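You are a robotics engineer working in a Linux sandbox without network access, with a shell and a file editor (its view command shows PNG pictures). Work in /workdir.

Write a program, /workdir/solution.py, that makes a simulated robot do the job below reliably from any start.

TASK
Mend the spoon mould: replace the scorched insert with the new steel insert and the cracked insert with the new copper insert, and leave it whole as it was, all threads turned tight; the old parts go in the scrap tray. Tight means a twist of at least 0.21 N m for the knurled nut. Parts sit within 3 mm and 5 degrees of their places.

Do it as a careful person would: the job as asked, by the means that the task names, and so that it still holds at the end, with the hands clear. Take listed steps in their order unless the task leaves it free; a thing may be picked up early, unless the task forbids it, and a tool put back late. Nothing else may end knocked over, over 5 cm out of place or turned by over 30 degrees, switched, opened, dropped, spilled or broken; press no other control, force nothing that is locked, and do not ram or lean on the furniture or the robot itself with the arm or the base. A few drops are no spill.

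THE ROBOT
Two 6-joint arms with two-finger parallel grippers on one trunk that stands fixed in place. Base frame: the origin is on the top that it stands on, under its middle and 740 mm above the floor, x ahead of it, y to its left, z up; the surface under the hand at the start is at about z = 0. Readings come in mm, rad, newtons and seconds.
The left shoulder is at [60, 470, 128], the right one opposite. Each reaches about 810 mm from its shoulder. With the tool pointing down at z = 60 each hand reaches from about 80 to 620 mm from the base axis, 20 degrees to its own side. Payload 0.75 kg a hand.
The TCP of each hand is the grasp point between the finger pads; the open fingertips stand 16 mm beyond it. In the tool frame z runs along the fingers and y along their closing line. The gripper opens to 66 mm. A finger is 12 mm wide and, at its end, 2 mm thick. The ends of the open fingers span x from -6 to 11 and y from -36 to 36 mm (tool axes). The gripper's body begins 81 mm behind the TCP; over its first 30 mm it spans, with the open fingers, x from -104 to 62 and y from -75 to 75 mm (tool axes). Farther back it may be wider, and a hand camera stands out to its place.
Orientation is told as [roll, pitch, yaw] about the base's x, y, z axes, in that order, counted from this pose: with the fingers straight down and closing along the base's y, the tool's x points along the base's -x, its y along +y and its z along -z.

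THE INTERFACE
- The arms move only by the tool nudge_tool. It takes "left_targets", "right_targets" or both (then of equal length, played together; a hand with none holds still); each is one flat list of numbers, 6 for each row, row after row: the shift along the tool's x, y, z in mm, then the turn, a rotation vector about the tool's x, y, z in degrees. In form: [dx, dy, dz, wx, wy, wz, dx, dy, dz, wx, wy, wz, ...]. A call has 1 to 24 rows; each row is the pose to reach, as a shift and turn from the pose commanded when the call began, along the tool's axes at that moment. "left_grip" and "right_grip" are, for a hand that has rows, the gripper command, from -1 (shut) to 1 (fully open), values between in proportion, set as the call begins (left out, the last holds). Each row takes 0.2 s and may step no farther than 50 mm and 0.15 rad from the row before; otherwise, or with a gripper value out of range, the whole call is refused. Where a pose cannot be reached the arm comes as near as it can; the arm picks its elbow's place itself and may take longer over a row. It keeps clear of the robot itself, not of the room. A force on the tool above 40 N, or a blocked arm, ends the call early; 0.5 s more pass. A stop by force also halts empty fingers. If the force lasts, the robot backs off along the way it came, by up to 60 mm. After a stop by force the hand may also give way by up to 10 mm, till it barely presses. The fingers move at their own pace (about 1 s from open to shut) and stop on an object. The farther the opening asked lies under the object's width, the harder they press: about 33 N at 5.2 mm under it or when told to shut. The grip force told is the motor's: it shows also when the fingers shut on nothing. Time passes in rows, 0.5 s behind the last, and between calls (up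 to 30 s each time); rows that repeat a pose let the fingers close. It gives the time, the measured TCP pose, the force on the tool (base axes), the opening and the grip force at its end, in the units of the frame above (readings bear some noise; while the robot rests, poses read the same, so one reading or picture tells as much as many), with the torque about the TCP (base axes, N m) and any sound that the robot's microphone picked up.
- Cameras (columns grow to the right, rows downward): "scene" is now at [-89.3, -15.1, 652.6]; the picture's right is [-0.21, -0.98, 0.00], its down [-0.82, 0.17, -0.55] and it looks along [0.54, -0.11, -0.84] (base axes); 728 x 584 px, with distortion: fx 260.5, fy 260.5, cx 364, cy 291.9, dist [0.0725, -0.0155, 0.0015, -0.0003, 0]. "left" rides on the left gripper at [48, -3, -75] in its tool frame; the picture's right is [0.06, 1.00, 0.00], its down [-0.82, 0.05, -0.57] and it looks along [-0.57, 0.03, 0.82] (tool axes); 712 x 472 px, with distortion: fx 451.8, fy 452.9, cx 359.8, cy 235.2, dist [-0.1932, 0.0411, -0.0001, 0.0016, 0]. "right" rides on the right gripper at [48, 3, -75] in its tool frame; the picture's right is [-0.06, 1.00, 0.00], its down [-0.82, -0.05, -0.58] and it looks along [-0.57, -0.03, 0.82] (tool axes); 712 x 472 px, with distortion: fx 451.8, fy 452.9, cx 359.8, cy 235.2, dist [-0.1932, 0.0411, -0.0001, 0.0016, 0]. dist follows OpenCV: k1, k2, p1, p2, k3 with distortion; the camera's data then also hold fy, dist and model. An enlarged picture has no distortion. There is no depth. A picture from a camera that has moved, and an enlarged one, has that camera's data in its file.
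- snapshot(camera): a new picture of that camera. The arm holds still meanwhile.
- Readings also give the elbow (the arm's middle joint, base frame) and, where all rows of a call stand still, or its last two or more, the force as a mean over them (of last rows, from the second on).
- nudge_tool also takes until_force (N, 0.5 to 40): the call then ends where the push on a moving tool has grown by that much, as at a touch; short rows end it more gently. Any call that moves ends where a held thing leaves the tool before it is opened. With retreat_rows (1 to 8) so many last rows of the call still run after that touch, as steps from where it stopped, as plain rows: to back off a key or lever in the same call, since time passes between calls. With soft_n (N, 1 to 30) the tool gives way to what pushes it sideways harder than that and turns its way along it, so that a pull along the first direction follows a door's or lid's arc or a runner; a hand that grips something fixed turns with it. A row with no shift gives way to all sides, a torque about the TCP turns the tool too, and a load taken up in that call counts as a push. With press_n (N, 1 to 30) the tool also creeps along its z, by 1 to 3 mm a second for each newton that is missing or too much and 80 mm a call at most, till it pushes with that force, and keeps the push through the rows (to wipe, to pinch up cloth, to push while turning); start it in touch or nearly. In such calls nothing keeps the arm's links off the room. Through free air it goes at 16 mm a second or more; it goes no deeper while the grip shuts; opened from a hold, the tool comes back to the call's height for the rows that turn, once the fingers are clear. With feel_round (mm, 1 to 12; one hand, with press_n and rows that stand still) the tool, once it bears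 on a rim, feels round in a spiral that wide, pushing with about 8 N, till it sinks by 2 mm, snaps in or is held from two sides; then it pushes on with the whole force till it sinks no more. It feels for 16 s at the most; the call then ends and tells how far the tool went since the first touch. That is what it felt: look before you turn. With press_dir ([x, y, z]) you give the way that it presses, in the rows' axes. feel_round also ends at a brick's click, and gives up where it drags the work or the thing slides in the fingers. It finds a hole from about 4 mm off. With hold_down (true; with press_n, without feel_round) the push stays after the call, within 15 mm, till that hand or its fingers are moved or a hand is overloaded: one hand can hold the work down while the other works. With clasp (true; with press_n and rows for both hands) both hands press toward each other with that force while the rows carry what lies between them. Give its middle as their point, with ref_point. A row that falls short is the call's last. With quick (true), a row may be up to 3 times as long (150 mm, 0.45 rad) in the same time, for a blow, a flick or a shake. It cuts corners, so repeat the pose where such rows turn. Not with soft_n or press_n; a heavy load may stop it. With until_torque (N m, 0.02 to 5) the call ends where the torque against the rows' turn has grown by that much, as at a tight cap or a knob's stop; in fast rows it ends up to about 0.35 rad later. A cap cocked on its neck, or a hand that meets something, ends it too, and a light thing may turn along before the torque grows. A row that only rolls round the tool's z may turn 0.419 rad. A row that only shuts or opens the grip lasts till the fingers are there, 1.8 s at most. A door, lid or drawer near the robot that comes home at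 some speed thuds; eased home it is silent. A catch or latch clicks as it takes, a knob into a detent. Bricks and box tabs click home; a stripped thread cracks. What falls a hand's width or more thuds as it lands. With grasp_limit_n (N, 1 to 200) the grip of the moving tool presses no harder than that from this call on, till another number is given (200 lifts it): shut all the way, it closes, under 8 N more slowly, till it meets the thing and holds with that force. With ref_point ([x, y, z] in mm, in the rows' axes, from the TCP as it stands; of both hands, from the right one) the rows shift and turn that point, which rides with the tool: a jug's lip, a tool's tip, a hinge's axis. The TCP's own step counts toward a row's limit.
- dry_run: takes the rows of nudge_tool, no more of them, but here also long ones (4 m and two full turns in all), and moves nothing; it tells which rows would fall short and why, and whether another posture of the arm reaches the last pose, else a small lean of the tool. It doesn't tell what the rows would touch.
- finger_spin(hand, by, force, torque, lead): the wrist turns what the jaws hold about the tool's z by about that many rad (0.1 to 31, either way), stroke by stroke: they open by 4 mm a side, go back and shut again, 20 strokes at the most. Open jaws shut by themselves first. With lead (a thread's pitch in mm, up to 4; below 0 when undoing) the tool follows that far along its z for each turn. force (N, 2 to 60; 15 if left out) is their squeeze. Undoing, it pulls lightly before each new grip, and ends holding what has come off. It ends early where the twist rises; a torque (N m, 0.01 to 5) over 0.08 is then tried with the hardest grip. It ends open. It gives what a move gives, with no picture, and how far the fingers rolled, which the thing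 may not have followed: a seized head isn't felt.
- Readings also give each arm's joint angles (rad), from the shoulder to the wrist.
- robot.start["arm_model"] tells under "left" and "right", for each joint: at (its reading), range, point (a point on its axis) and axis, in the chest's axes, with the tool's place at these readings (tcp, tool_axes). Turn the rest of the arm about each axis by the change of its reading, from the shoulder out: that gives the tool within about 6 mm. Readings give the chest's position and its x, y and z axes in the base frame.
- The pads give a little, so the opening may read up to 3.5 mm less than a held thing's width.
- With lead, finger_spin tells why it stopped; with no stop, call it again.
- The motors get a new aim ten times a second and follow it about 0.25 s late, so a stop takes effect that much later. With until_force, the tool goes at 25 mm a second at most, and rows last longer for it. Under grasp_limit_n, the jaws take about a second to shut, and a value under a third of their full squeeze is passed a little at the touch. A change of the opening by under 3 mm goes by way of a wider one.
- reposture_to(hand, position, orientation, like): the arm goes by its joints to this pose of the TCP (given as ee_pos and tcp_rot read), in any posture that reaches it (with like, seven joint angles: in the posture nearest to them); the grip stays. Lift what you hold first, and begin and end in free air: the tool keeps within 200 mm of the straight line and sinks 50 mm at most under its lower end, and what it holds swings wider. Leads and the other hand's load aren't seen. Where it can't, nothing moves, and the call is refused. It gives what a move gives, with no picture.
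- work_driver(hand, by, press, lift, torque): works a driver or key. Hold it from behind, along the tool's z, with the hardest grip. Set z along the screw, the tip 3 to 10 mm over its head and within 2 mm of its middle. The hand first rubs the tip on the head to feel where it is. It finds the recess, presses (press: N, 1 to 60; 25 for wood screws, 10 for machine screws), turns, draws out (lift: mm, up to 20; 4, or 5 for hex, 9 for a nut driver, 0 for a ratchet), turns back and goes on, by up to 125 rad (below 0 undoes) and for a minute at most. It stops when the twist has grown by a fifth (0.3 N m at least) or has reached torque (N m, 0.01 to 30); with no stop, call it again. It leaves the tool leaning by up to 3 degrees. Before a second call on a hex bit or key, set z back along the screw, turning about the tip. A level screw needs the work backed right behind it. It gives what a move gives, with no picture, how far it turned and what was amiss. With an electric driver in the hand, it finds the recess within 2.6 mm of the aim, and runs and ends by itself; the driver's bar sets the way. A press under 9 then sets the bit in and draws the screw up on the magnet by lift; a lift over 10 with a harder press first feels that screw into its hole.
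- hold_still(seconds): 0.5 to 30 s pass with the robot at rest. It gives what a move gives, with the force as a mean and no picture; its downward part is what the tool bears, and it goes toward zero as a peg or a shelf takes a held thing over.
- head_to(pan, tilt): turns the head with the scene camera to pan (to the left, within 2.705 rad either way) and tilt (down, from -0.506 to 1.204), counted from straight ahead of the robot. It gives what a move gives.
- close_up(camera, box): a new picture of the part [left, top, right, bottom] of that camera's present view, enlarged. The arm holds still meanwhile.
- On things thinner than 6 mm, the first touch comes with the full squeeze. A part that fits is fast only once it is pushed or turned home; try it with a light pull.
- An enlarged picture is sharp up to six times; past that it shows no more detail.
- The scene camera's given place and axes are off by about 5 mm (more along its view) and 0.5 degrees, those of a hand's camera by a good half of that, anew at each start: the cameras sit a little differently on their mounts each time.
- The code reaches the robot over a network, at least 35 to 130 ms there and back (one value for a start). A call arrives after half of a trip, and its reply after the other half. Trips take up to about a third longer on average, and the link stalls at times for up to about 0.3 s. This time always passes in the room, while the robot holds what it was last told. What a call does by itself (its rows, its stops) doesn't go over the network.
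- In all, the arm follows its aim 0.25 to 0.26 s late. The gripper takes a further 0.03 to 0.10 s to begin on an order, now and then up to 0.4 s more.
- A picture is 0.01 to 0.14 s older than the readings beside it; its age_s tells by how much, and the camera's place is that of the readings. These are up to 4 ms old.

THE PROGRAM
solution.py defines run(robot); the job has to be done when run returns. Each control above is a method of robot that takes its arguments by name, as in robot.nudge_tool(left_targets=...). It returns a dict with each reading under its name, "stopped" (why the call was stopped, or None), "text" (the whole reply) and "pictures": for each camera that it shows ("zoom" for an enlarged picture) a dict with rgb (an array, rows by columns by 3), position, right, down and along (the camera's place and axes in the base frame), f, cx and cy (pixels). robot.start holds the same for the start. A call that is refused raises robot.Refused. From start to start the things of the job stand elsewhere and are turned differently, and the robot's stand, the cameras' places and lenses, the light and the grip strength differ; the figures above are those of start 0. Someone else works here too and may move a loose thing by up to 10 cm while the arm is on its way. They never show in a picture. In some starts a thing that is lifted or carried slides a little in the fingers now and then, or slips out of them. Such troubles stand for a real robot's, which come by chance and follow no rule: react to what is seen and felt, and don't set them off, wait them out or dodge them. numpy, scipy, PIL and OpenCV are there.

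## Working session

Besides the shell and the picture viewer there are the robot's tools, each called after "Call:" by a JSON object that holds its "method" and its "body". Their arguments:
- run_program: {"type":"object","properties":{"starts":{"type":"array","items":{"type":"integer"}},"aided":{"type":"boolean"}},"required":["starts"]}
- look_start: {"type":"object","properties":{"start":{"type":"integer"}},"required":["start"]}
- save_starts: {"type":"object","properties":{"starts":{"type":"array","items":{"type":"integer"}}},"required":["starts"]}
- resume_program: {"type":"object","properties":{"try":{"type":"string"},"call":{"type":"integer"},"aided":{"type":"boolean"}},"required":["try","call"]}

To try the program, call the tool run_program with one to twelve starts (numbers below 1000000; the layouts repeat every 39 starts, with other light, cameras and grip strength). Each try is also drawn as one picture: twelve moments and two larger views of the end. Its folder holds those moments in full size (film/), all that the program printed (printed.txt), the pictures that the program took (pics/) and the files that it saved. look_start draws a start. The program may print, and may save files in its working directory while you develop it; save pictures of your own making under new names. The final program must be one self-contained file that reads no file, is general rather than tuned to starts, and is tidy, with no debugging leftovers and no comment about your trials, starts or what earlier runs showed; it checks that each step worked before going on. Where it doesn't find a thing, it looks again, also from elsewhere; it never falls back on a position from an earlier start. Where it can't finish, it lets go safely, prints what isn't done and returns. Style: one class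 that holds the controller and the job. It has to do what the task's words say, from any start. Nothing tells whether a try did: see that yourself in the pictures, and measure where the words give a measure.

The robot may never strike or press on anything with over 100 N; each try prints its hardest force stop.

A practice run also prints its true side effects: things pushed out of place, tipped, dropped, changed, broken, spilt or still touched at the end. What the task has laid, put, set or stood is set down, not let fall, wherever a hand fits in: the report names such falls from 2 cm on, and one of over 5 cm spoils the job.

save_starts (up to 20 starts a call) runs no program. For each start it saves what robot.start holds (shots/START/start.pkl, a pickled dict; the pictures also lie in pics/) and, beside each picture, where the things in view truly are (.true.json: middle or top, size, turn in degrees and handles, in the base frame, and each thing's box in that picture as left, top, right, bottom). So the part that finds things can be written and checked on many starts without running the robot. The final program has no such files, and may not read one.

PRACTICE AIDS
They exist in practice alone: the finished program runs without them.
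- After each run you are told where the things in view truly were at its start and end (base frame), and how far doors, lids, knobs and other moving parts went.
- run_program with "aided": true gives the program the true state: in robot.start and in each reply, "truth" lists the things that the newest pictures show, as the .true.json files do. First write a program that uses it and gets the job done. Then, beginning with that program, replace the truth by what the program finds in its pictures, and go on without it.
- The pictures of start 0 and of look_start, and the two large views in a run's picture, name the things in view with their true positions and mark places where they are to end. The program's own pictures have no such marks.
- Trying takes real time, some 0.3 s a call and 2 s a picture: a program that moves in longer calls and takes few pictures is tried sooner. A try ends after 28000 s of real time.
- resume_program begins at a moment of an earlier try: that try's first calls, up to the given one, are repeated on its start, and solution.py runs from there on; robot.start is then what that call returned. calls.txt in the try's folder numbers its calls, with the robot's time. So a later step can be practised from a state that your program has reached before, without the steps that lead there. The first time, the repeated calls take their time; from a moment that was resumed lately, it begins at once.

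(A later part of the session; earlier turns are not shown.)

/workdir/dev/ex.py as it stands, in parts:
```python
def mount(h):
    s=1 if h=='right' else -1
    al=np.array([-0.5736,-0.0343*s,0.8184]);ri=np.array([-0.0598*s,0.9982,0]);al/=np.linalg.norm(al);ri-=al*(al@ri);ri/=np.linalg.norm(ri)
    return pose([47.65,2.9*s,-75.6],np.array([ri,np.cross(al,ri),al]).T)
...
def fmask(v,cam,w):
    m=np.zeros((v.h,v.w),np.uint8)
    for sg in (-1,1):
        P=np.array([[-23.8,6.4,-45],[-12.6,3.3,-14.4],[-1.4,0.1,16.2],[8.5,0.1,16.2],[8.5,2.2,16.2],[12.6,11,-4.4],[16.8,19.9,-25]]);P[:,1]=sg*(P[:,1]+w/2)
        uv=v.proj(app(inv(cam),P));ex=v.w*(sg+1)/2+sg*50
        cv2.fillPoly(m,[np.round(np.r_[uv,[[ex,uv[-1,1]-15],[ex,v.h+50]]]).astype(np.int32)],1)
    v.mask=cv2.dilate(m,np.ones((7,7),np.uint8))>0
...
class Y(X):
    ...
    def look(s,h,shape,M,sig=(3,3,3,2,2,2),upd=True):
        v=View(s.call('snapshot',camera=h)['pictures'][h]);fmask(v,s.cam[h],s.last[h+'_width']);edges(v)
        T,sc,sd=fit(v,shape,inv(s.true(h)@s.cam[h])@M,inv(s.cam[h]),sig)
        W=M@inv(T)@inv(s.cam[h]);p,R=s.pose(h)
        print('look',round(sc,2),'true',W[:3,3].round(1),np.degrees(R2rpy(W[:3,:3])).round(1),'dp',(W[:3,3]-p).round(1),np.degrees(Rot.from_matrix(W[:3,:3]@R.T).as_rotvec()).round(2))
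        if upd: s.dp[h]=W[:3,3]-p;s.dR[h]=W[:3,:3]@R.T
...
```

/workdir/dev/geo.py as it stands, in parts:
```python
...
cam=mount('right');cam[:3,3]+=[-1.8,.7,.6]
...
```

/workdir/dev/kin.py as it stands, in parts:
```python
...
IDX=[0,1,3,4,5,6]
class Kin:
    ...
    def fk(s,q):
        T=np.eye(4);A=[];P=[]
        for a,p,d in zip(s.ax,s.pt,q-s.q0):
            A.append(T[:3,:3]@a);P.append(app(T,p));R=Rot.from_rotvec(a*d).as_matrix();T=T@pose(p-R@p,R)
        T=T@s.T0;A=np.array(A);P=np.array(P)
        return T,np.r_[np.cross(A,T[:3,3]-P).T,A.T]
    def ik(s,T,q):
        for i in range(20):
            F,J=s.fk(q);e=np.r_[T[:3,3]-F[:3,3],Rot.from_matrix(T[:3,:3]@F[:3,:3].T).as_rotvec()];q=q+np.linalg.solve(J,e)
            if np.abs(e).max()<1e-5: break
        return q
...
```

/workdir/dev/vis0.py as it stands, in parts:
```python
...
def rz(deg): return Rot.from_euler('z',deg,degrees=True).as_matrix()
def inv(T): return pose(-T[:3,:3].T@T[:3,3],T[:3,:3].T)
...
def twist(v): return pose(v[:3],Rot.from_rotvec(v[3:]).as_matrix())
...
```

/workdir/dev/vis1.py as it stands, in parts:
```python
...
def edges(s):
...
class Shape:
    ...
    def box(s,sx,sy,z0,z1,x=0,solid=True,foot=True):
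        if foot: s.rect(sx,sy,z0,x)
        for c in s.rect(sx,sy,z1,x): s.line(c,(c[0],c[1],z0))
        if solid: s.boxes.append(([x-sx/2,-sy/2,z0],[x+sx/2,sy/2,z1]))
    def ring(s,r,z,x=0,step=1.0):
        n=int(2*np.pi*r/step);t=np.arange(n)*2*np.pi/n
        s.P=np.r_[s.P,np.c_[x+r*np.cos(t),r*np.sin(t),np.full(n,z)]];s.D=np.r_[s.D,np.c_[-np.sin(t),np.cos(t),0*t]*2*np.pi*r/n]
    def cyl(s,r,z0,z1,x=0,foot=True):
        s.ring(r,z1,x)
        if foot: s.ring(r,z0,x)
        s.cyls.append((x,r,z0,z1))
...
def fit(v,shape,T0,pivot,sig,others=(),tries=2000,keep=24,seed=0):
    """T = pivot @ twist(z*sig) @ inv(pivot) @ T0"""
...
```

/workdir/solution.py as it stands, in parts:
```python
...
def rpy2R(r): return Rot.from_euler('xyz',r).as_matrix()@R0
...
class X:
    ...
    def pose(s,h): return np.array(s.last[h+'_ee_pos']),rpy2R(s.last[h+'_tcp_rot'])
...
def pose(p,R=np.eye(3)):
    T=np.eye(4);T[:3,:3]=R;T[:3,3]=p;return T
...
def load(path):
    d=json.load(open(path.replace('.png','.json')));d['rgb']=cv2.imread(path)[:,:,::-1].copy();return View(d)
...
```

```bash
cd /workdir/dev; ls -la --time-style=full-iso ../runs/010_start6/log.pkl ../runs/010_start2/log.pkl ../solution.py; python3 -c "import matplotlib; print(matplotlib.__version__)"; cat > id1.py <<'E'
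from kin import *
np.set_printoptions(suppress=True,linewidth=220,precision=3)
for run in ('010_start6','010_start2'):
  st,log=pickle.load(open(f'../runs/{run}/log.pkl','rb'));h='right';K=Kin(st,h)
  for mode in ('cmd','meas'):
    C=pose(st[h+'_ee_pos'],rpy2R(st[h+'_tcp_rot']));Tm=C.copy();E=[];TT=[];Q=[]
    for n,k,r,p in log:
        if n!='nudge_tool':continue
        row=np.array(k[h+'_targets'][-6:]);A=C[:3,:3] if mode=='cmd' else Tm[:3,:3]
        C=pose(C[:3,3]+A@row[:3],Rot.from_rotvec(A@np.radians(row[3:])).as_matrix()@C[:3,:3])
        q=np.array(r[h+'_joint angles'])[IDX];F,J=K.fk(q);Tm=pose(r[h+'_ee_pos'],rpy2R(r[h+'_tcp_rot']))
        qm=K.ik(Tm,q);qc=K.ik(C,q)
        tau=J.T@np.r_[np.array(r[h+'_wrist_force'])/1000,r[h+'_ft_torque']]*np.r_[1,1,1,1,1,1]
        E.append(qc-qm);TT.append(tau);Q.append(qm)
    E=np.array(E);TT=np.array(TT);Q=np.array(Q)
    for j in range(6):
        c=np.polyfit(E[:92,j],TT[:92,j],1);print(run,mode,j,c,np.std(TT[:92,j]-np.polyval(c,E[:92,j])).round(3),np.std(TT[92:,j]-np.polyval(c,E[92:,j])).round(3),'e range',E[:92,j].min().round(4),E[:92,j].max().round(4))
    if mode=='cmd' and run=='010_start6':
        for i in range(len(E)): print(i,(1000*(Q[i]-Q[i-1])).round(1),(1000*E[i]).round(1),TT[i].round(2))
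E
python3 id1.py
```

```text
-rw-r--r-- 1 agent agent 3808718 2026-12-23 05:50:41.793250311 +0000 ../runs/010_start2/log.pkl
-rw-r--r-- 1 agent agent 3826163 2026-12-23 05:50:33.437338962 +0000 ../runs/010_start6/log.pkl
-rw-r--r-- 1 agent agent   15014 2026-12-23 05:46:25.755914808 +0000 ../solution.py
010_start6 cmd 0 [-71.713  -0.512] 0.285 0.306 e range -0.0126 0.0013
010_start6 cmd 1 [-8.5   -0.088] 0.626 0.724 e range -0.0313 0.0079
010_start6 cmd 2 [-384.098   -1.805] 1.288 1.275 e range -0.0123 0.0075
010_start6 cmd 3 [10.594 -0.138] 0.127 0.151 e range 0.0043 0.0257
010_start6 cmd 4 [-67.673  -1.096] 1.305 2.481 e range -0.0096 0.0087
010_start6 cmd 5 [0.679 0.005] 0.024 0.03 e range -0.0207 0.0015
0 [-513.  -366.2  278.6  -13.    99.5 -938.5] [  0.8 -17.6   1.8   4.3  -0.8 -10.8] [-0.17  0.2  -3.18 -0.07 -1.98 -0.  ]
1 [ 381.9  290.2 -123.8  -12.8 -190.8 -411.4] [ -1.1   5.9  -8.8  14.8  -6.4 -15.6] [0.04 0.77 3.78 0.13 2.41 0.04]
2 [ 1.7  2.4 -1.6  0.1 -6.6 -3.2] [ -4.2   1.9  -1.8  16.2  -7.  -11.7] [ 0.    0.24  1.82  0.08  1.36 -0.  ]
3 [ -1.4  -0.    0.5   3.4 -11.4  -1.9] [-4.3  0.3  3.2 14.3 -3.  -9.1] [ 0.27 -1.06 -0.79  0.03  0.14 -0.02]
4 [ 0.1 -0.3  1.1 -0.  -0.8  0.1] [-5.9 -1.1  7.5 15.7 -9.6 -8.5] [ 0.26 -0.93 -0.44  0.07  0.32  0.01]
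5 [ -2.1   1.2   8.4   5.4 -12.3  -3.3] [-5.2 -3.8  4.5 11.8 -4.6 -4.5] [-0.03 -1.39 -1.94 -0.1  -0.38  0.01]
6 [ -0.8  -1.1  11.5   1.2 -14.2   4. ] [-5.8 -4.3 -1.6 12.1  2.3 -7.9] [ 0.5  -0.94 -2.13  0.27 -0.77 -0.  ]
7 [ 0.7  0.4  0.5 -2.   0.3  1.3] [-8.  -6.2  3.3 15.6 -5.4 -8.5] [ 0.14 -0.68 -1.76  0.09 -0.65 -0.03]
8 [-3.4  0.8  4.4  8.  -0.4 -4.6] [ -9.5 -14.9   5.6  18.   -2.7 -11.4] [ 0.18 -0.45 -2.11  0.07 -1.12  0.03]
9 [-5.3  0.2  9.   9.6 -1.1 -9. ] [ -9.2 -22.9   3.2  18.8   0.8 -10. ] [ 0.18  0.26 -2.9   0.04 -1.96  0.  ]
10 [-4.7 -1.7  3.9  9.7  3.8 -7.4] [ -9.6 -29.    5.9  19.4  -0.4 -10.2] [ 0.    0.27 -3.54  0.03 -2.74  0.02]
11 [ -7.4  -5.4   8.2  15.1   0.9 -11.7] [ -7.4 -31.3   4.2  14.6   1.4  -6.2] [ 0.55  0.07 -3.6   0.26 -2.61 -0.03]
12 [ -2.5 -11.1  10.4   4.9  -0.8  -3.9] [-10.2 -27.9   0.3  20.    5.2 -10. ] [ 0.03  0.34 -3.6   0.07 -2.7   0.01]
13 [-9.7 -5.6  3.3 14.9  6.  -4.8] [ -5.8 -30.    3.4  15.3   2.2 -12.8] [ 0.43  0.2  -3.27  0.22 -2.52 -0.03]
14 [ 0.3 -0.3 -3.9  6.3  6.3 -8.2] [ -5.4 -21.8  -9.2  15.4   4.2  -7.2] [-0.1   1.79  1.62 -0.19 -0.1   0.02]
15 [  0.8  -0.9 -17.6   4.7   9.6   0.2] [ -5.4 -13.   -8.1  17.1   3.   -9.9] [ 0.26  1.43  2.05 -0.04  0.48 -0.05]
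16 [  2.7   0.1 -17.8   9.5  10.7   1. ] [ -7.4  -5.1  -7.   14.    0.7 -13.2] [ 0.39  1.2   3.21 -0.02  1.37  0.  ]
17 [ -0.7   0.3 -18.3   6.3   9.7 -10.4] [-6.   2.7 -5.6 14.  -0.4 -5.1] [ 0.36  0.61  3.39 -0.04  1.82  0.01]
18 [  0.4   5.9 -12.8   4.2   2.4   1.7] [-5.8  5.  -9.8 16.2  5.8 -8.9] [ 0.06  0.52  3.36 -0.24  1.84 -0.02]
19 [ -0.1   8.1 -19.3   1.9  10.2  -1.7] [-5.   5.2 -7.7 20.6  4.3 -9.3] [-0.04  0.08  2.68 -0.23  1.69 -0.05]
20 [ 1.  -1.2  1.5  4.5 -3.5  1.7] [-0.7 -4.2  3.1 10.7 -3.8 -2.2] [-0.31 -1.17 -2.02 -0.17 -0.56 -0.02]
21 [  6.6  -0.4  11.9  -8.6 -10.5   7.9] [ -1.9 -14.3   3.5  13.7  -4.9  -1.2] [-0.23 -0.67 -2.88  0.1  -1.41  0.01]
22 [  5.6  -0.3  16.2  -3.9 -17.   14.4] [ -1.9 -24.4  -0.5  12.    0.6  -6.3] [-0.24 -0.18 -3.87  0.15 -2.38  0.01]
23 [ 7.9 -5.2  8.  -7.9 -8.2  7.7] [ -4.1 -29.5   3.7  14.   -2.7  -4.5] [-0.38  0.24 -3.68 -0.02 -2.47 -0.  ]
24 [  5.5 -12.5  14.   -5.1 -12.4  15.6] [ -3.8 -27.3   1.8  13.1  -1.7 -10.3] [-0.53 -0.26 -4.24 -0.06 -2.59 -0.02]
25 [  6.  -11.1  11.3  -4.7 -12.7   7.2] [ -3.8 -26.3   2.4  11.6  -0.3  -7.4] [-0.23  0.32 -3.03  0.01 -2.13  0.  ]
26 [-2.7 -3.7  4.3  3.5  0.4 -5.8] [ -7.  -27.    0.4  16.    2.5  -8.1] [-0.31  0.44 -2.73 -0.12 -2.18  0.01]
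27 [-3.8 -3.7  0.8  6.5  1.1 -5.6] [ -9.1 -27.6   1.9  17.5   4.8  -8.9] [ 0.14  0.11 -3.5   0.14 -2.59  0.02]
28 [ -9.6  -4.9   3.7  13.8   0.6 -12.6] [ -5.5 -27.    0.5  11.5   7.5  -2.8] [ 0.09  0.21 -3.61  0.18 -2.76  0.03]
29 [-2.5 -4.5  2.4  0.1  2.3 -2.4] [ -9.1 -26.7   0.3  19.3   8.7  -6.9] [ 0.08  0.08 -3.51  0.09 -2.68  0.01]
30 [-6.8 -5.5  2.2 12.9  5.3  0.7] [ -8.4 -25.4   0.4  14.2   6.9 -14. ] [-0.13  0.1  -3.69  0.05 -2.78  0.02]
31 [-2.9 -4.8  1.4  0.1  3.7 -2.6] [-11.6 -24.7   1.2  21.9   6.8 -17.8] [ 0.31  0.26 -3.46  0.29 -2.72 -0.01]
32 [ 0.1 -1.7  1.7 -0.  -0.   0.1] [ -7.9 -19.3  -6.6  17.4   7.9 -10.2] [ 0.22  1.28 -0.66  0.05 -1.36 -0.03]
33 [-0.2 -0.5 -0.5 -0.   0.9 -0.1] [ -4.  -15.1 -12.3  13.    8.   -2.5] [ 0.1   1.21  0.09 -0.02 -0.81 -0.04]
34 [ 2.6  1.4 -9.  -4.7  6.6 13.5] [ -2.9 -12.7  -9.4  13.2   2.6  -8.5] [-0.17  1.29  1.88 -0.09  0.38  0.  ]
35 [ 4.1 -0.8 -3.8 -3.6 -0.2  5.4] [ -3.4  -8.  -11.8  12.3   3.9  -6.4] [-0.06  1.33  1.98 -0.11  0.44  0.02]
36 [ 2.5  0.9 -7.7 -0.3  3.1  1. ] [ -2.2  -5.  -10.3   8.1   2.    0.1] [ 0.    1.35  2.81 -0.11  1.01 -0.04]
37 [ 4.6 -2.2 -5.2 -9.1 -0.5  7.5] [ -3.1   1.1 -11.5  12.6   3.8   0.1] [ 0.02  0.96  2.62 -0.04  1.1   0.02]
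38 [  5.1   0.7  -0.3  -5.9 -14.9  22.4] [-4.5 -3.8 -2.  13.9  0.5 -7.1] [-0.25 -0.54 -1.49  0.04 -0.67 -0.  ]
39 [  2.6   1.1   5.5  -4.5 -15.1  10.4] [-3.2 -9.   1.6 13.4 -2.6 -2. ] [-0.61 -0.6  -2.45 -0.14 -1.16  0.02]
40 [  4.6  -2.1   7.9  -6.8 -17.6  22.1] [ -3.8 -10.7   2.6  14.9  -3.1  -8.4] [-0.7  -0.74 -2.49 -0.19 -1.09  0.04]
41 [  3.    0.7   7.2  -6.7 -13.6  12.5] [ -2.8 -15.2   4.2  16.   -7.6  -5. ] [-0.33 -0.53 -2.81 -0.02 -1.43 -0.01]
42 [  3.9  -0.1  11.3  -3.4 -24.1  15.4] [ -2.6 -18.6   1.5  13.6  -1.5  -4.2] [-0.55 -0.07 -2.79 -0.19 -1.63 -0.01]
43 [  2.8  -0.1   8.5  -6.4 -16.8  17.7] [ -1.3 -22.    1.6  13.8  -2.6  -5.3] [-0.5  -0.2  -3.04 -0.12 -1.71  0.01]
44 [ 1.6 -0.5  3.  -0.2  7.6 12.2] [ -0.9 -22.    0.5  11.   -1.7  -0.9] [-0.45  0.82 -0.69 -0.16 -1.09 -0.01]
45 [ 3.6 -1.4  2.3 -5.3  6.  21.1] [ -2.6 -21.    0.1  13.6   0.9  -5.5] [-0.45  0.06 -1.9  -0.19 -1.56 -0.  ]
46 [ 2.4 -0.8  1.9 -0.1  4.6 14.2] [ -3.  -20.6   0.2  11.1   5.   -3.2] [-0.17 -0.08 -3.03  0.02 -2.24  0.01]
47 [ 3.5 -0.2  2.  -7.2 12.9 23.5] [ -4.5 -20.9   0.   15.9   0.7 -10.4] [-0.28  0.39 -1.33 -0.08 -1.28 -0.01]
48 [ 2.  -0.3  1.8 -0.1  6.  11.8] [ -4.5 -21.    0.   13.9   3.4  -5.9] [-0.21  0.24 -2.34 -0.   -1.93 -0.01]
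49 [ 2.7 -0.8  1.8 -1.   6.1 13.9] [ -5.2 -20.6  -0.   13.    6.   -3.7] [-0.2   0.06 -3.13  0.04 -2.36  0.  ]
50 [ 0.7 -2.1 12.9  6.1  0.9  4.4] [ -7.8 -26.1  -1.1  15.5   4.   -8.2] [-0.02 -0.25 -3.99 -0.05 -2.48 -0.05]
51 [-4.6 -8.1 11.  11.3 -1.   0.7] [ -5.1 -25.6  -0.3  12.8   4.   -9.1] [-0.19  0.25 -2.95  0.01 -2.26 -0.  ]
52 [ 1.5 -2.8  7.5  3.3  3.9  0.4] [ -8.4 -30.4   4.   18.   -0.9  -9.7] [ 0.24  0.23 -3.51  0.2  -2.64  0.  ]
53 [ -2.  -11.4  14.8   9.5  -2.2  -1.3] [ -8.2 -26.6   0.8  17.1   0.4  -8.6] [-0.13 -0.22 -3.53 -0.02 -2.17  0.01]
54 [-3.  -8.3  9.8 12.3  0.5 -0.1] [ -7.  -25.9   2.5  13.3  -0.9  -8.7] [-0.22  0.07 -3.74 -0.03 -2.43 -0.02]
55 [ 0.8 -8.7 13.3 -1.5 -1.   2.1] [ -9.5 -24.9   0.7  23.4  -0.7 -11. ] [-0.03 -0.06 -3.51  0.04 -2.09 -0.02]
56 [ -0.4  -1.7   1.7   8.3 -10.   -1.6] [ -4.2 -23.4   1.   13.1  -2.4  -8.6] [ 0.08  0.01 -2.33  0.1  -1.37  0.03]
57 [ 4.4  0.   0.2 -4.4 -9.3  1.5] [ -3.7 -23.7   2.9  15.3  -4.8  -9.3] [-0.34 -0.15 -3.54  0.02 -2.05 -0.02]
58 [ 6.9 -1.4  2.  -2.6 -9.   2.5] [ -5.7 -22.4   2.9  15.7  -7.6 -10.9] [-0.28  0.02 -2.67  0.05 -1.54  0.05]
59 [  3.7  -0.5   1.7  -1.8 -13.4  -1.2] [ -4.4 -22.    3.2  15.2  -5.9  -8.9] [-0.53 -0.23 -3.2  -0.01 -1.78  0.07]
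60 [  4.9  -0.6   3.2  -2.3 -14.    0.3] [ -4.4 -21.5   2.1  15.1  -3.7  -8.2] [-0.19  0.18 -2.85  0.08 -1.77  0.04]
61 [ 5.1  0.   2.4 -2.8 -8.9  5.8] [ -4.6 -21.6   1.6  15.4  -6.6 -13. ] [-0.58  0.2  -2.85 -0.13 -1.76  0.03]
62 [-0.4 -1.8  1.3  1.7 -6.2 -9.1] [ -9.5 -10.7  -1.6  17.4  -3.7 -13. ] [ 0.49 -0.25 -1.06  0.22 -0.48 -0.  ]
63 [-4.   1.1 -0.5  0.2 -4.7 -5.1] [-10.7  -2.5  -3.1  20.8  -2.3 -16.8] [ 0.   -0.29 -0.28 -0.04  0.2   0.01]
64 [ -7.5   1.3  -0.8   6.6  -1.2 -12. ] [ -8.3   5.4  -4.4  17.9  -4.3 -13.6] [ 0.52 -0.36  1.14  0.13  1.18 -0.01]
65 [-4.9  6.9  0.8  2.8 -6.6 -5.5] [ -8.4   7.9  -7.4  18.6  -0.9 -16.8] [ 0.57  0.23  2.53  0.14  1.62 -0.01]
66 [-3.9 10.1 -0.6  3.3 -0.7 -7.7] [ -9.3   7.2  -9.2  18.7  -3.3 -17.7] [0.48 0.34 3.11 0.08 2.1  0.04]
67 [ -5.3  10.2  -1.9   2.1  -7.1 -15.7] [ -8.8   6.4  -9.8  20.    0.8 -10.6] [ 0.32  0.9   3.77 -0.07  1.86 -0.02]
68 [-3.1  1.  -0.4 10.6  1.2 -1.5] [-10.8   1.7  -0.2  25.5   1.3 -16.4] [ 0.1  -0.74 -0.05 -0.03  0.23 -0.01]
69 [ -8.9   0.5   6.6  25.3   2.9 -10.8] [ -7.   -2.5   2.4  16.2   0.2 -13. ] [ 0.34 -1.22 -2.01  0.23 -0.55 -0.01]
70 [-2.8  0.4  9.1 12.3  0.7 -5.5] [ -9.3  -6.6   2.4  19.9   1.5 -14.9] [ 0.01 -0.91 -2.16  0.1  -1.   -0.  ]
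71 [-5.7  0.3 11.  17.8  0.4 -8.9] [ -8.7 -10.5   0.6  18.    3.2 -13.3] [ 0.23 -1.08 -2.53  0.31 -1.13 -0.02]
72 [ -5.   -0.8   8.   16.2   1.1 -11.3] [ -8.8 -13.3   1.9  17.6   4.4  -9.4] [-0.27 -0.52 -2.77  0.03 -1.71 -0.  ]
73 [-3.1 -0.1  8.9 11.2  1.8  0.7] [-10.8 -16.8   2.3  22.1   5.1 -17.4] [-0.08 -0.38 -3.17  0.18 -1.99 -0.02]
74 [-11.8  -0.5  11.7  17.8  -3.2 -11.7] [ -7.7 -15.6   1.8  17.2  -1.7 -15.1] [-0.11 -0.3  -3.04  0.16 -1.7  -0.02]
75 [-8.  -0.2  9.2  9.6 -9.1 -7. ] [ -8.5 -14.5   3.8  20.7  -2.6 -17.7] [ 0.05 -0.55 -2.58  0.26 -1.18 -0.01]
76 [ -8.6  -0.5   9.7  14.4  -7.2 -14.9] [ -8.5 -12.9   5.1  19.4  -5.2 -12.7] [-0.02 -0.44 -2.45  0.18 -1.13 -0.03]
77 [ -7.    0.5  10.1  11.8 -10.2  -5.8] [-10.  -12.1   6.   20.9  -4.8 -16.9] [-0.15 -0.58 -2.53  0.19 -1.14 -0.01]
78 [ -5.8   0.4  11.3   8.7 -11.3  -6.5] [-12.6 -11.1   5.6  25.7  -3.1 -20.7] [ 0.26 -0.62 -2.37  0.36 -0.93 -0.05]
79 [-14.   -0.5  17.7  22.7 -15.7 -20.3] [ -7.   -8.9  -1.2  16.6   3.1 -11. ] [ 0.02 -0.45 -2.28  0.25 -1.15 -0.01]
80 [ 2.2 -0.3  4.6  2.7 -2.1 -6.8] [ -3.8 -12.8  -1.   19.4   3.1  -9.2] [-0.36  0.14 -1.91 -0.02 -1.18 -0.04]
81 [ 4.2 -1.5  2.1  9.  -0.9 -3.8] [ -2.6 -15.7   1.8  15.9   1.9 -10.4] [ 0.   -0.11 -1.92  0.2  -1.37 -0.01]
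82 [ 5.4  0.2  4.5  1.5  1.  -3.5] [ -2.7 -20.2   2.2  20.   -1.1 -11.9] [-0.8  -0.03 -3.37  0.02 -2.04 -0.  ]
83 [ 6.1 -0.7  6.2  6.7 -4.7 -3.7] [ -3.3 -23.8   0.8  18.8   1.7 -13.3] [-0.75 -0.   -3.46  0.02 -2.06 -0.04]
84 [ 4.7 -2.4  1.5  4.9  1.3 -2.7] [ -2.6 -25.7   4.1  19.5  -1.5 -15.7] [-1.09 -0.05 -3.75 -0.07 -2.31 -0.01]
85 [ 6.1 -5.   6.3  6.5 -3.8 -8.4] [ -3.3 -25.1   2.6  18.5   0.3 -12.3] [-0.76  0.64 -2.2  -0.17 -1.79 -0.01]
86 [ 5.2 -2.1  1.5 -0.8 -8.6 12.1] [  1.  -23.7   2.3  13.   -3.2  -0.8] [-0.74  0.16 -3.05  0.13 -1.84  0.02]
87 [ 12.8  -1.7   3.9  -9.4 -19.2  30.7] [ -2.3 -22.5  -0.7  15.8   4.   -7.6] [-0.88  0.26 -2.94  0.08 -1.82  0.04]
88 [  8.3  -1.7   2.5  -6.1 -10.1  26. ] [ -1.1 -21.   -2.6  14.9   2.2  -9.4] [-0.68  0.3  -2.61  0.06 -1.65  0.  ]
89 [ 7.   0.6 -0.8 -1.8 -9.  13.5] [  1.3 -21.5  -1.4   9.1  -0.5   1.5] [-0.65  0.22 -2.48  0.08 -1.54  0.01]
90 [ 14.9  -2.5   1.5 -18.6 -10.3  38.9] [ -4.1 -18.7  -2.7  19.8  -1.7 -12.6] [-0.78  0.66 -1.39 -0.14 -1.05  0.02]
91 [  8.8   0.1   0.3  -5.6 -12.2  19. ] [ -3.5 -18.2  -3.1  17.1  -0.8  -6.5] [-0.33  0.64 -0.91  0.03 -0.68  0.03]
92 [ 220.   247.1 -656.9 -306.9  483.1 -340.9] [ -5.4   5.6 -16.6  14.9   4.  -11.4] [-0.43  1.27  4.3   0.03  2.45  0.02]
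93 [-225.4  224.8 -214.6   26.3   83.2 1264. ] [ -7.7   5.2 -13.5  14.    4.4   1.9] [0.28 1.43 4.39 0.15 2.81 0.02]
94 [   47.9  -368.2   568.4    34.2  -273.4 -1386.4] [ -4.  -30.6   1.9  16.3  -1.8 -12.9] [-0.44 -0.1  -3.92 -0.13 -2.43  0.06]
95 [-313.  -251.1  191.5   -1.9   80.7 1578.5] [ -9.5 -21.7   4.7  11.7  -1.3  -6.1] [ 0.19  0.28 -2.92  0.02 -2.34 -0.04]
96 [ -45.2  120.8 -168.   -23.6   96.9 -133.4] [ -8.7  10.7 -10.1   6.6   4.3  -8.1] [0.25 0.63 3.38 0.32 1.61 0.02]
97 [ 174.2  286.9 -224.1   48.3 -121.6 -195.3] [ -3.9   4.9 -10.3  15.9  -1.3 -14.2] [ 0.06  1.02  3.79 -0.1   2.44  0.03]
98 [ 101.8 -365.9  406.6   38.2  -58.8 -575.7] [ -2.5 -21.6  -2.7  14.3   2.   -7. ] [-0.6   0.02 -3.39 -0.2  -1.99  0.04]
99 [  93.3  104.1 -212.  -153.3  151.2  -25. ] [ -5.    9.6 -13.4  14.9   2.7 -10.5] [-0.33  0.91  3.6   0.11  1.66 -0.02]
100 [ -59.1  211.3 -246.2   87.8   55.5  925.5] [-8.9  3.3 -7.7 15.  -0.2 -4.8] [ 0.36  0.84  3.09  0.1   1.8  -0.02]
101 [  165.3    71.1   -14.7    35.    -72.3 -1256.9] [ -5.7   2.5 -10.3  17.8  -1.   -9.5] [0.6  0.9  3.37 0.15 2.03 0.02]
102 [ -28.4 -106.1  213.6  -21.2 -123.7  221.7] [ -8.1 -32.6   1.   13.4  -4.5  -1.8] [-0.02 -0.3  -3.96  0.09 -2.42  0.  ]
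103 [-458.9 -309.6  306.7   -2.3 -132.8  126.9] [ -8.8 -19.9   4.1  15.   -6.   -7.8] [ 0.16 -0.15 -3.63  0.05 -2.09 -0.03]
104 [ 153.1  171.9 -192.6  -18.   122.8 -741.7] [ -4.5  10.3 -11.3  15.2   2.9 -15.2] [-0.3   0.59  3.54 -0.05  1.86  0.04]
105 [ 323.5  448.4 -616.6  -24.1  237.6 1725.7] [  0.7   4.8 -16.3  13.3   6.4   3. ] [ 0.16  1.72  4.64  0.07  2.87 -0.  ]
106 [ -108.9    95.4  -277.5    94.1   240.4 -1271.6] [ -7.8   4.6 -15.6  14.9   5.9  -5.9] [-0.01  1.52  4.55 -0.23  3.5   0.03]
107 [  72.8 -399.4  680.1  -55.2 -372.6 1279.4] [ -7.  -33.9   1.6  15.7  -2.8 -12.1] [-0.25  0.34 -3.75 -0.05 -2.68 -0.03]
010_start6 meas 0 [-49.524  -0.873] 0.316 0.781 e range -0.0237 0.0008
010_start6 meas 1 [-6.039 -0.032] 0.63 0.686 e range -0.0289 0.0104
010_start6 meas 2 [-303.713   -0.962] 1.417 4.18 e range -0.0122 0.0111
010_start6 meas 3 [ 7.162 -0.173] 0.129 0.259 e range 0.0043 0.038
010_start6 meas 4 [-30.522  -1.187] 1.324 2.283 e range -0.013 0.0086
010_start6 meas 5 [0.409 0.008] 0.024 0.035 e range -0.036 -0.0108
010_start2 cmd 0 [-51.424  -0.416] 0.328 2.854 e range -0.0139 0.0012
010_start2 cmd 1 [-4.243 -0.078] 0.694 1.568 e range -0.0304 0.0089
010_start2 cmd 2 [-325.509   -2.171] 1.314 19.648 e range -0.0159 0.0098
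010_start2 cmd 3 [ 9.712 -0.168] 0.136 0.379 e range 0.0087 0.0261
010_start2 cmd 4 [-2.177 -0.992] 1.308 2.317 e range -0.0105 0.0121
010_start2 cmd 5 [ 0.464 -0.007] 0.028 0.129 e range -0.0214 0.0049
010_start2 meas 0 [-43.758  -0.833] 0.339 1.242 e range -0.024 -0.0084
010_start2 meas 1 [-1.099 -0.031] 0.696 1.535 e range -0.0244 0.0117
010_start2 meas 2 [-279.673   -1.003] 1.353 8.038 e range -0.0147 0.0124
010_start2 meas 3 [ 9.112 -0.285] 0.135 0.39 e range 0.0094 0.0405
010_start2 meas 4 [14.691 -0.982] 1.306 2.275 e range -0.0118 0.014
010_start2 meas 5 [ 0.206 -0.006] 0.028 0.109 e range -0.0384 -0.0084Traceback (most recent call last):
  File "<string>", line 1, in <module>
    import matplotlib; print(matplotlib.__version__)
    ^^^^^^^^^^^^^^^^^
ModuleNotFoundError: No module named 'matplotlib'
```

```bash
cd /workdir/dev; cat > id2.py <<'E'
from geo import *
from kin import Kin,IDX
import glob
def asm():
    s=Shape();s.box(250,90,0,21);s.box(180,63,21,29);s.box(240,56,29,45);s.box(240,56,45,61)
    s.cyl(21,61,64.7);s.cyl(11,64.7,70);s.ring(6,70)
    for x in (-102,102): s.cyl(14.7,66,78,x);s.ring(3,79.6,x)
    return s
for run,off,M in (('010_start6',[-1.8,.7,.6],pose([267,-149,6],rz(-90))),('010_start2',[1.3,-1.5,-1.1],pose([284,-46,6],rz(-89)))):
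    st,log=pickle.load(open(f'../runs/{run}/log.pkl','rb'));h='right';K=Kin(st,h);cam=mount(h);cam[:3,3]+=off
    files=sorted(glob.glob(f'../runs/{run}/pics/*right.png'));files=[f for f in files if '/000_' not in f];i=0;sh=asm();dp=np.zeros(3);dR=np.eye(3)
    C=pose(st[h+'_ee_pos'],rpy2R(st[h+'_tcp_rot']))
    for n,k,r,p in log:
        if n=='nudge_tool':
            last=r;row=np.array(k[h+'_targets'][-6:]);C=C@twist(np.r_[row[:3],np.radians(row[3:])])
        if n!='snapshot':continue
        v=load(files[i]);fmask(v,cam,66);edges(v);i+=1
        Tm=pose(last[h+'_ee_pos'],rpy2R(last[h+'_tcp_rot']));q=np.array(last[h+'_joint angles'])[IDX]
        W0=pose(Tm[:3,3]+dp,dR@Tm[:3,:3])
        T,sc,sd=fit(v,sh,inv(W0@cam)@M,inv(cam),[6,6,6,3,3,3] if i==1 else [3,3,3,1,1,1],tries=20000 if i==1 else 2000)
        W=M@inv(T)@inv(cam);dp=W[:3,3]-Tm[:3,3];dR=W[:3,:3]@Tm[:3,:3].T
        qm=K.ik(Tm,q)
        print(round(sc,2),dp,np.degrees(Rot.from_matrix(dR).as_rotvec()),'dq',(1000*(K.ik(W,q)-qm)).round(0),'e',(1000*(K.ik(C,q)-qm)).round(0),'camread',(v.T[:3,3]-(Tm@mount(h))[:3,3]).round(1))
E
python3 id2.py; sed -i "s/mode=='cmd' and run=='010_start6'/mode=='cmd' and run=='010_start2'/" id1.py; python3 id1.py | grep -v start | cut -c1-90 | head -60
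```

```text
0.86 [ 4.19  2.67 -2.14] [-2.79 -3.54  1.46] dq [ 35.  22. -18. -80.   8.  28.] e [ -1.   6.  -9.  15.  -6. -16.] camread [-0.2  1.3  0.4]
0.87 [ 4.4   2.57 -2.02] [-2.81 -3.64  1.44] dq [ 36.  22. -18. -82.   8.  29.] e [ -4.   2.  -2.  16.  -7. -12.] camread [-0.4  0.8  0.7]
0.86 [ 3.63  2.62 -2.38] [-2.84 -3.98  1.42] dq [ 40.  19. -14. -88.   4.  37.] e [-5. -4.  4. 12. -5. -5.] camread [-0.5  0.8  0.4]
0.86 [ 3.62  2.46 -2.67] [-2.85 -3.92  1.51] dq [ 40.  19. -13. -88.   3.  36.] e [-10. -15.   6.  18.  -3. -11.] camread [-0.6  1.   0.4]
0.88 [ 3.81  1.99 -2.65] [-2.93 -3.7   1.53] dq [ 38.  20. -16. -85.   6.  34.] e [ -7. -31.   4.  15.   1.  -6.] camread [-0.4  0.6  0.8]
0.86 [ 3.83  1.69 -2.88] [-2.98 -3.63  1.59] dq [ 38.  20. -16. -84.   5.  33.] e [ -5. -22.  -9.  15.   4.  -7.] camread [-0.4  0.8  0.5]
0.86 [ 3.91  1.95 -3.38] [-3.02 -3.58  1.35] dq [ 37.  21. -18. -84.   6.  32.] e [-6.  3. -6. 14. -0. -5.] camread [-0.5  0.9  0.2]
0.88 [ 3.81  2.22 -3.23] [-3.16 -3.64  1.23] dq [ 38.  23. -21. -86.   9.  34.] e [-1. -4.  3. 11. -4. -2.] camread [-0.3  0.9  0.4]
0.85 [ 3.21  2.55 -3.4 ] [-3.13 -3.83  1.27] dq [ 42.  23. -19. -89.   8.  39.] e [ -4. -30.   4.  14.  -3.  -4.] camread [-0.7  1.3  0.6]
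0.85 [ 3.16  2.62 -3.02] [-3.01 -3.84  1.29] dq [ 42.  22. -18. -89.   7.  40.] e [ -7. -27.   0.  16.   3.  -8.] camread [-0.5  0.7  0.5]
0.87 [ 3.21  2.3  -3.04] [-3.13 -3.77  1.29] dq [ 42.  22. -19. -89.   8.  39.] e [ -9. -27.   0.  19.   9.  -7.] camread [-0.7  1.1  0.9]
0.86 [ 3.38  2.29 -3.4 ] [-3.14 -3.69  1.31] dq [ 41.  22. -19. -88.   7.  37.] e [ -8. -19.  -7.  17.   8. -10.] camread [-0.7  1.1  0.5]
0.87 [ 3.53  2.45 -3.21] [-3.03 -3.81  1.28] dq [ 41.  21. -18. -89.   5.  37.] e [ -3.  -8. -12.  12.   4.  -6.] camread [-0.4  1.1  0.4]
0.87 [ 3.41  2.74 -3.08] [-3.08 -3.85  1.19] dq [ 42.  22. -19. -90.   7.  38.] e [-4. -4. -2. 14.  1. -7.] camread [-0.4  0.9  0.5]
0.87 [ 2.87  2.79 -3.76] [-2.77 -4.09  1.24] dq [ 44.  18. -10. -93.  -3.  41.] e [ -3. -15.   4.  16.  -8.  -5.] camread [-0.4  0.8  0.5]
0.87 [ 2.85  2.95 -3.65] [-2.67 -4.02  1.42] dq [ 42.  19. -11. -92.  -3.  39.] e [ -1. -22.   0.  11.  -2.  -1.] camread [-0.8  1.1  0.4]
0.82 [ 3.1   2.88 -2.65] [-2.94 -3.85  1.39] dq [ 42.  22. -18. -90.   8.  39.] e [ -4. -21.   0.  16.   1. -10.] camread [-0.7  0.9  0.6]
0.76 [ 4.13  2.53 -3.2 ] [-2.69 -3.49  1.48] dq [ 35.  23. -17. -81.   5.  29.] e [ -8. -26.  -1.  15.   4.  -8.] camread [-0.4  0.8  0.7]
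0.86 [ 4.6   2.15 -3.06] [-2.77 -3.2   1.5 ] dq [ 32.  25. -21. -77.  10.  26.] e [ -8. -27.   1.  17.   0.  -9.] camread [-0.7  0.8  0.7]
0.82 [ 4.81  2.08 -3.31] [-2.79 -3.07  1.56] dq [ 31.  26. -22. -75.  10.  24.] e [ -4. -23.   1.  13.  -2.  -9.] camread [-0.6  0.8  0.5]
0.82 [ 4.68  2.54 -3.24] [-2.7  -3.11  1.48] dq [ 31.  26. -22. -75.  10.  26.] e [ -4. -22.   3.  15.  -6.  -9.] camread [-0.6  1.1  0.5]
0.81 [ 2.79 -7.77  0.59] [-1.86  2.19  4.36] dq [ -24.   14.  -19.   13.   53. -104.] e [  0.   6. -13.  14.  -8.  -8.] camread [-0.6  0.6 -0.2]
0.8 [ 2.83 -7.68  0.46] [-1.93  2.16  4.33] dq [ -24.   15.  -20.   13.   54. -103.] e [-3.  0. -6. 17.  2. -6.] camread [-1.1  0.3  0.4]
0.79 [ 2.73 -7.65  0.28] [-1.94  2.07  4.39] dq [ -24.   14.  -19.   13.   53. -104.] e [-8. -5.  3. 22. -4. -9.] camread [-0.7  0.1  0.1]
0.79 [ 2.98 -7.53  0.24] [-1.84  2.14  4.45] dq [ -25.   16.  -21.   14.   54. -106.] e [ -7. -15.   4.  20.   0.  -8.] camread [-0.5  0.5  0.1]
0.82 [ 2.76 -7.32  0.68] [-1.62  2.27  4.47] dq [ -26.   16.  -22.   16.   56. -106.] e [ -7. -24.  -0.  16.   4.  -5.] camread [-0.5  0.2  0.2]
0.79 [ 2.83 -6.99  0.67] [-1.48  2.35  4.51] dq [ -27.   19.  -24.   17.   58. -106.] e [ -4. -20. -12.  14.   9.  -7.] camread [-0.9  0.6  0. ]
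0.81 [ 2.99 -7.07  0.93] [-1.5   2.07  4.64] dq [ -26.   18.  -25.   15.   59. -105.] e [ -3.   4. -16.  14.  12.  -2.] camread [-0.5  0.5  0.3]
0.82 [ 3.09 -6.97  0.93] [-1.39  2.02  4.73] dq [ -26.   18.  -25.   15.   58. -106.] e [ 0. -6.  1. 12. -2. -0.] camread [-0.6  0.5  0.4]
0.82 [ 3.03 -7.26  0.37] [-1.54  2.05  4.63] dq [ -27.   17.  -22.   17.   57. -107.] e [ -3. -26.   2.  13.  -3.  -0.] camread [-0.6  0.4  0.1]
0.84 [ 3.11 -7.68 -0.13] [-1.6   1.92  4.69] dq [ -28.   15.  -19.   17.   54. -109.] e [ -9. -30.  10.  18.  -6.  -8.] camread [-0.6 -0.   0.2]
0.83 [ 2.88 -7.21  0.17] [-1.5   1.98  4.66] dq [ -28.   17.  -22.   18.   56. -108.] e [-10. -21.  -2.  17.   6. -15.] camread [-0.9  0.3  0.3]
0.83 [ 2.62 -7.03  0.34] [-1.38  1.85  4.69] dq [ -26.   16.  -21.   16.   55. -106.] e [ -4. -18.  -6.  15.   2.  -5.] camread [-0.8  0.4  0.3]
0.83 [ 2.77 -7.23  0.1 ] [-1.46  1.87  4.75] dq [ -27.   16.  -20.   17.   54. -109.] e [ -2.  -6. -11.  14.   2.  -5.] camread [-0.8  0.1  0.3]
0.85 [ 3.32 -7.24  0.15] [-1.6   1.9   4.67] dq [ -29.   17.  -22.   19.   56. -110.] e [-4. -3. -5. 18. -3. -8.] camread [-0.7  0.4  0.4]
0.81 [ 3.   -7.24  0.1 ] [-1.92  1.73  4.56] dq [ -27.   17.  -23.   18.   58. -107.] e [ -6. -14.  -3.  21.  -1. -10.] camread [-0.5  0.5  0.3]
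0.78 [ 3.11 -7.77 -0.01] [-2.23  1.59  4.46] dq [ -26.   16.  -23.   15.   60. -105.] e [ -5. -21.  -2.  19.   5.  -4.] camread [-0.8  0.4  0.2]
0.7 [ 3.1  -7.42 -0.31] [-2.02  1.76  4.46] dq [ -27.   16.  -21.   17.   56. -106.] e [ -5. -21.  -2.  18.   6.  -6.] camread [-0.8  0.4  0.2]
0.78 [ 3.88 -7.73  0.23] [-1.97  2.38  4.44] dq [ -33.   20.  -26.   24.   63. -114.] e [-10. -25.  -0.  23.   4. -10.] camread [-0.6  0.2  0.3]
0.76 [ 3.62 -7.71  0.25] [-1.86  2.3   4.55] dq [ -33.   19.  -24.   22.   62. -113.] e [-11. -22.  -2.  19.   2. -10.] camread [-0.7  0.2 -0. ]
0.73 [ 2.96 -7.47  0.3 ] [-1.7   1.98  4.53] dq [ -30.   16.  -20.   18.   57. -109.] e [ -8. -20.  -3.  19.  -2. -11.] camread [-0.8  0.3  0.2]
0.75 [ 2.91 -7.55 -0.19] [-1.84  1.68  4.54] dq [ -28.   15.  -18.   16.   55. -107.] e [ -2. -19.  -0.  17.  -6.  -8.] camread [-0.5  0.3 -0.1]
0 [-511.4 -337.3  274.9  -31.5  113.3 -892.8] [ -9.  -15.4   1.3   9.4  -3.9 -17.8] [-0.34
1 [ 362.4  292.4 -121.1   -2.4 -194.1 -432.2] [  0.2   5.7 -13.3  14.2  -7.7  -8.2] [ 0.19
2 [  2.    4.   -1.9  -1.2 -17.1  -1.5] [-3.3  0.  -5.9 16.9  2.  -6.1] [-0.2   0.2   1.46
3 [ 1.3 -0.6  0.8 -1.8 -1.2  1.7] [-6.  -1.  -1.3 20.2 -4.1 -7.1] [ 0.09 -0.44  0.27  0.07
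4 [-0.9  0.5  3.6  1.3 -8.  -1.1] [-6.6 -3.1  0.6 20.3 -3.5 -5.4] [ 0.29 -1.09 -1.78  0.03
5 [ 0.3  0.7  2.9 -0.2 -7.2  4.5] [-8.3 -5.4  3.  22.1 -3.6 -9.2] [ 0.32 -1.33 -2.3   0.05
6 [-1.2 -1.   4.4  1.1 -5.1 -1.4] [-8.5 -5.9  4.  22.5 -5.9 -7.1] [ 0.34 -1.23 -2.33  0.09
7 [ -3.6  -0.5   7.5   7.3 -10.8  -0.4] [-6.4 -7.   1.8 16.7 -2.4 -6.1] [ 0.19 -1.12 -2.31
8 [-4.1 -0.   4.4  7.2 -0.1 -6.1] [ -7.2 -14.8   4.1  19.9   0.   -7.6] [ 0.1  -0.97 -3.  
9 [-3.3 -0.3  4.5  9.7  1.8 -6. ] [ -9.  -22.2   6.3  20.5   0.7  -9.1] [-0.02 -0.12 -2.97
10 [ -6.9  -0.9   9.9  15.    0.5 -11.2] [ -7.2 -29.1   3.   15.9   2.8  -5.6] [ 0.21  0.5
11 [ -5.3 -12.7   9.7  10.2   1.1  -8.1] [ -7.1 -24.1  -0.2  16.    4.4  -5.1] [ 0.24 -0.3
12 [-6.8 -5.2  6.2 11.   1.4 -5. ] [ -5.6 -26.5   0.   15.3   5.9  -7.9] [ 0.37 -0.02 -3.7
13 [-4.8 -5.6  1.7  6.3  5.9 -6.4] [ -6.2 -28.5   4.7  19.3   3.1  -9.2] [ 0.2   0.09 -2.9
14 [-1.3 -0.9 -0.2 11.5  2.7 -4.5] [ -4.1 -19.8 -11.6  14.2   8.7  -7.2] [ 0.05  1.37  0.3
15 [  1.    0.7 -14.   -1.    9.    1.9] [ -4.4 -12.5 -14.2  21.6   8.1 -11.5] [-0.03  1.2
16 [ -0.5   0.6 -22.9   6.8  12.8  -5.3] [-3.2 -5.1 -8.  21.2  3.9 -8.6] [-0.13  1.12  3.3
17 [ 0.4 -1.1 -9.1 13.7  0.4 -8.9] [ -2.9   4.1 -15.9  13.8  12.1  -1.9] [ 0.2   0.93  3.6
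18 [  2.7  11.1 -25.5   0.2  17.1   1.9] [-4.9  1.1 -7.4 19.9  3.7 -5.9] [-0.24  0.49  2.7
19 [  0.4   5.1 -12.7   8.1   4.6   0.8] [ -4.7   4.3 -12.   18.1   7.9  -8.8] [ 0.38  1.0
20 [ 0.4  0.1 -0.   1.2 -1.7 -0. ] [ 0.2 -6.4  0.5 11.6 -2.1 -0. ] [-0.52 -1.17 -2.16 -0.2
21 [ 6.8  0.9  9.6 -2.6 -9.2  6.6] [ -1.1 -17.8   3.3   8.7  -4.6   2.3] [-0.6  -0.67 -2.6
22 [  7.1  -1.2  13.1  -7.7 -13.1  15.1] [ -2.7 -27.    2.5  10.7  -3.   -3.6] [-0.39 -0.1
23 [  6.2 -11.1  12.5  -8.1 -11.7   6. ] [ -3.2 -26.3   2.2  13.   -2.8  -0.2] [-0.12  0.1
24 [  8.4 -10.6  11.2  -8.6 -10.2  17.5] [ -5.9 -26.    3.2  15.6  -4.1  -8. ] [-0.4   0.1
25 [ 2.3 -7.9  6.9  0.  -5.   2.2] [ -2.2 -28.3   8.3   9.4 -10.5  -0.2] [-0.36 -0.14 -3.8
26 [ 1.  -2.2  0.8 -0.7 -1.4  1.2] [ -9.1 -30.4   9.8  18.1  -5.8  -7.9] [-0.65 -0.14 -3.6
27 [-1.2 -9.5  9.1  2.8 -0.3  0. ] [-13.9 -25.1   3.   23.2  -2.2 -14.4] [ 0.12  0.06 -3.5
28 [ -8.3  -4.3   3.1  11.1  -1.2 -10.5] [-11.6 -25.1   2.2  20.    2.4 -10.3] [-0.15 -0.0
29 [-7.9 -8.   6.7 10.8 -0.2 -2. ] [ -9.8 -21.3  -2.3  17.1   6.2 -14.8] [ 0.23 -0.03 -3.5
30 [-5.5 -2.2  2.5  5.7  4.8 -5.1] [-10.5 -23.2  -2.6  19.2   5.  -16.2] [ 0.25  1.31 -1.0
31 [ -8.5  -5.4   1.3  11.4  -0.  -11.7] [ -8.1 -21.9  -1.7  15.6   8.7 -11. ] [-0.25 -0.0
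32 [-0.3 -0.1 -1.4 -4.1  7.3  1.3] [ -4.  -18.1  -6.4  15.2   2.3  -4.6] [-0.36  1.67  1.2
33 [-0.1 -0.8 -1.9  1.1  1.1 -0.2] [ -0.1 -13.5 -10.6   9.6   2.3   3.3] [ 0.1   1.82  2.5
34 [  7.5   0.5  -6.  -13.    1.2  19.6] [ -3.9 -10.2 -10.8  18.1   2.2  -8.7] [ 0.01  1.5
35 [ 2.2 -0.  -6.2 -0.7  0.9  3.7] [ -2.4  -6.3 -10.8  14.3   2.5  -4.9] [-0.17  1.45  3. 
36 [ 2.5 -0.9 -4.6 -3.   0.   3.7] [ -1.3  -1.6 -12.4  12.8   3.7  -1. ] [-0.15  1.12  2.9
37 [ 1.1  0.1 -3.7 -0.8  0.8  1.6] [  1.2   2.2 -15.    9.1   4.2   4.9] [ 0.26  0.93  3.2
38 [  9.2   1.1  -1.1 -13.4 -11.1  27.6] [-4.2 -3.2 -4.7 17.9 -3.  -7.6] [-0.35 -0.19 -0.6
39 [  1.9   0.3   3.7  -0.5 -15.    8.6] [-2.3 -7.5  0.6 13.5 -6.3 -0.8] [-0.35 -0.49 -1.9
40 [  6.   -1.2  15.   -7.7 -26.3  16.2] [ -4.3 -10.2  -5.5  16.    1.9  -1.4] [-0.31 -0.9
41 [  6.    0.4   6.3 -10.3 -15.5  24.8] [ -6.4 -14.4  -2.9  20.8  -0.8 -10.3] [-0.63 -0.2
42 [  0.3  -0.2   3.8   0.7 -13.3  13.8] [ -2.6 -17.8   2.   14.3  -5.5  -8. ] [-0.18 -0.4
43 [  5.9  -0.5   6.1 -10.8 -13.9  16.3] [ -4.4 -20.7   4.4  18.9  -9.6  -7.8] [-0.23 -0.3
44 [ 2.3 -0.3  8.9 -3.1 -6.5 12.8] [ -4.7 -21.   -2.5  19.    5.4  -4. ] [ 0.49  0.42 -1.8
45 [-0.2  0.   2.2  2.4  3.6 16.6] [ -2.6 -21.5  -2.8  13.8  10.3  -4.1] [-0.32 -0.11 -3.3
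46 [ 2.2 -0.8  1.5 -4.7 10.6 11.5] [ -2.8 -21.1  -2.4  15.9   8.3   0.9] [-0.42 -0.14 -3.1
47 [ 3.8 -0.8  1.  -4.9 11.2 23.2] [ -4.7 -20.7  -1.5  18.3   5.8  -5.9] [-0.78 -0.13 -3.1
48 [ 0.8  0.1  2.8  0.2  4.9 16.5] [ -3.5 -21.1  -2.5  15.9   9.5  -6.1] [-0.64 -0.01 -3.4
49 [ 5.1 -0.9  1.8 -2.8 13.2 13.8] [ -6.6 -20.6  -2.4  16.6   5.1  -3.7] [-0.57  0.62 -1.7
50 [ 1.8 -3.7  9.6  2.5  0.3  5.8] [-10.3 -24.6  -0.2  22.7   3.6  -9.7] [-0.16 -0.08 -3.7
51 [-1.9 -6.9 10.4 14.2  1.5  2.4] [-10.2 -25.2   1.2  17.1   1.1 -12.3] [-0.09 -0.24 -3.9
52 [-1.8 -7.4 13.9  5.4 -2.4 -3.8] [-10.3 -25.5  -0.9  20.2   2.6  -8.8] [ 0.11  0.1  -3.6
53 [ -0.9 -11.1  12.7   9.3  -0.5   0.9] [-11.2 -22.   -2.   19.5   2.2 -10. ] [-0.04 -0.4
54 [-1.3 -4.4  7.3  5.   1.   1. ] [-11.7 -25.1   2.4  23.    0.4 -11.2] [ 0.13 -0.18 -3.5
55 [ -0.9 -11.6  15.6   8.4  -3.3   1. ] [-12.6 -21.1  -1.7  23.2   3.  -12.6] [ 0.08 -0.2
56 [ 0.  -1.5  3.   1.9 -6.3 -0.9] [ -7.8 -19.9  -2.6  19.3  -2.5 -10.9] [-0.07  0.45 -2.3
57 [  4.2  -1.    2.7  -1.9 -12.2   4.3] [ -7.1 -19.1  -3.3  19.1  -2.1 -14.5] [-0.69  0.1
58 [  3.8  -0.6   1.   -2.5 -11.6  -6.6] [ -6.  -18.7  -2.2  19.5  -2.3  -7. ] [-0.32 -0.2
59 [ 0.9 -0.1  0.3  0.5 -7.6  1.5] [ -2.  -18.7  -0.5  16.8  -6.4  -7.6] [-0.09  0.11 -2.3
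```

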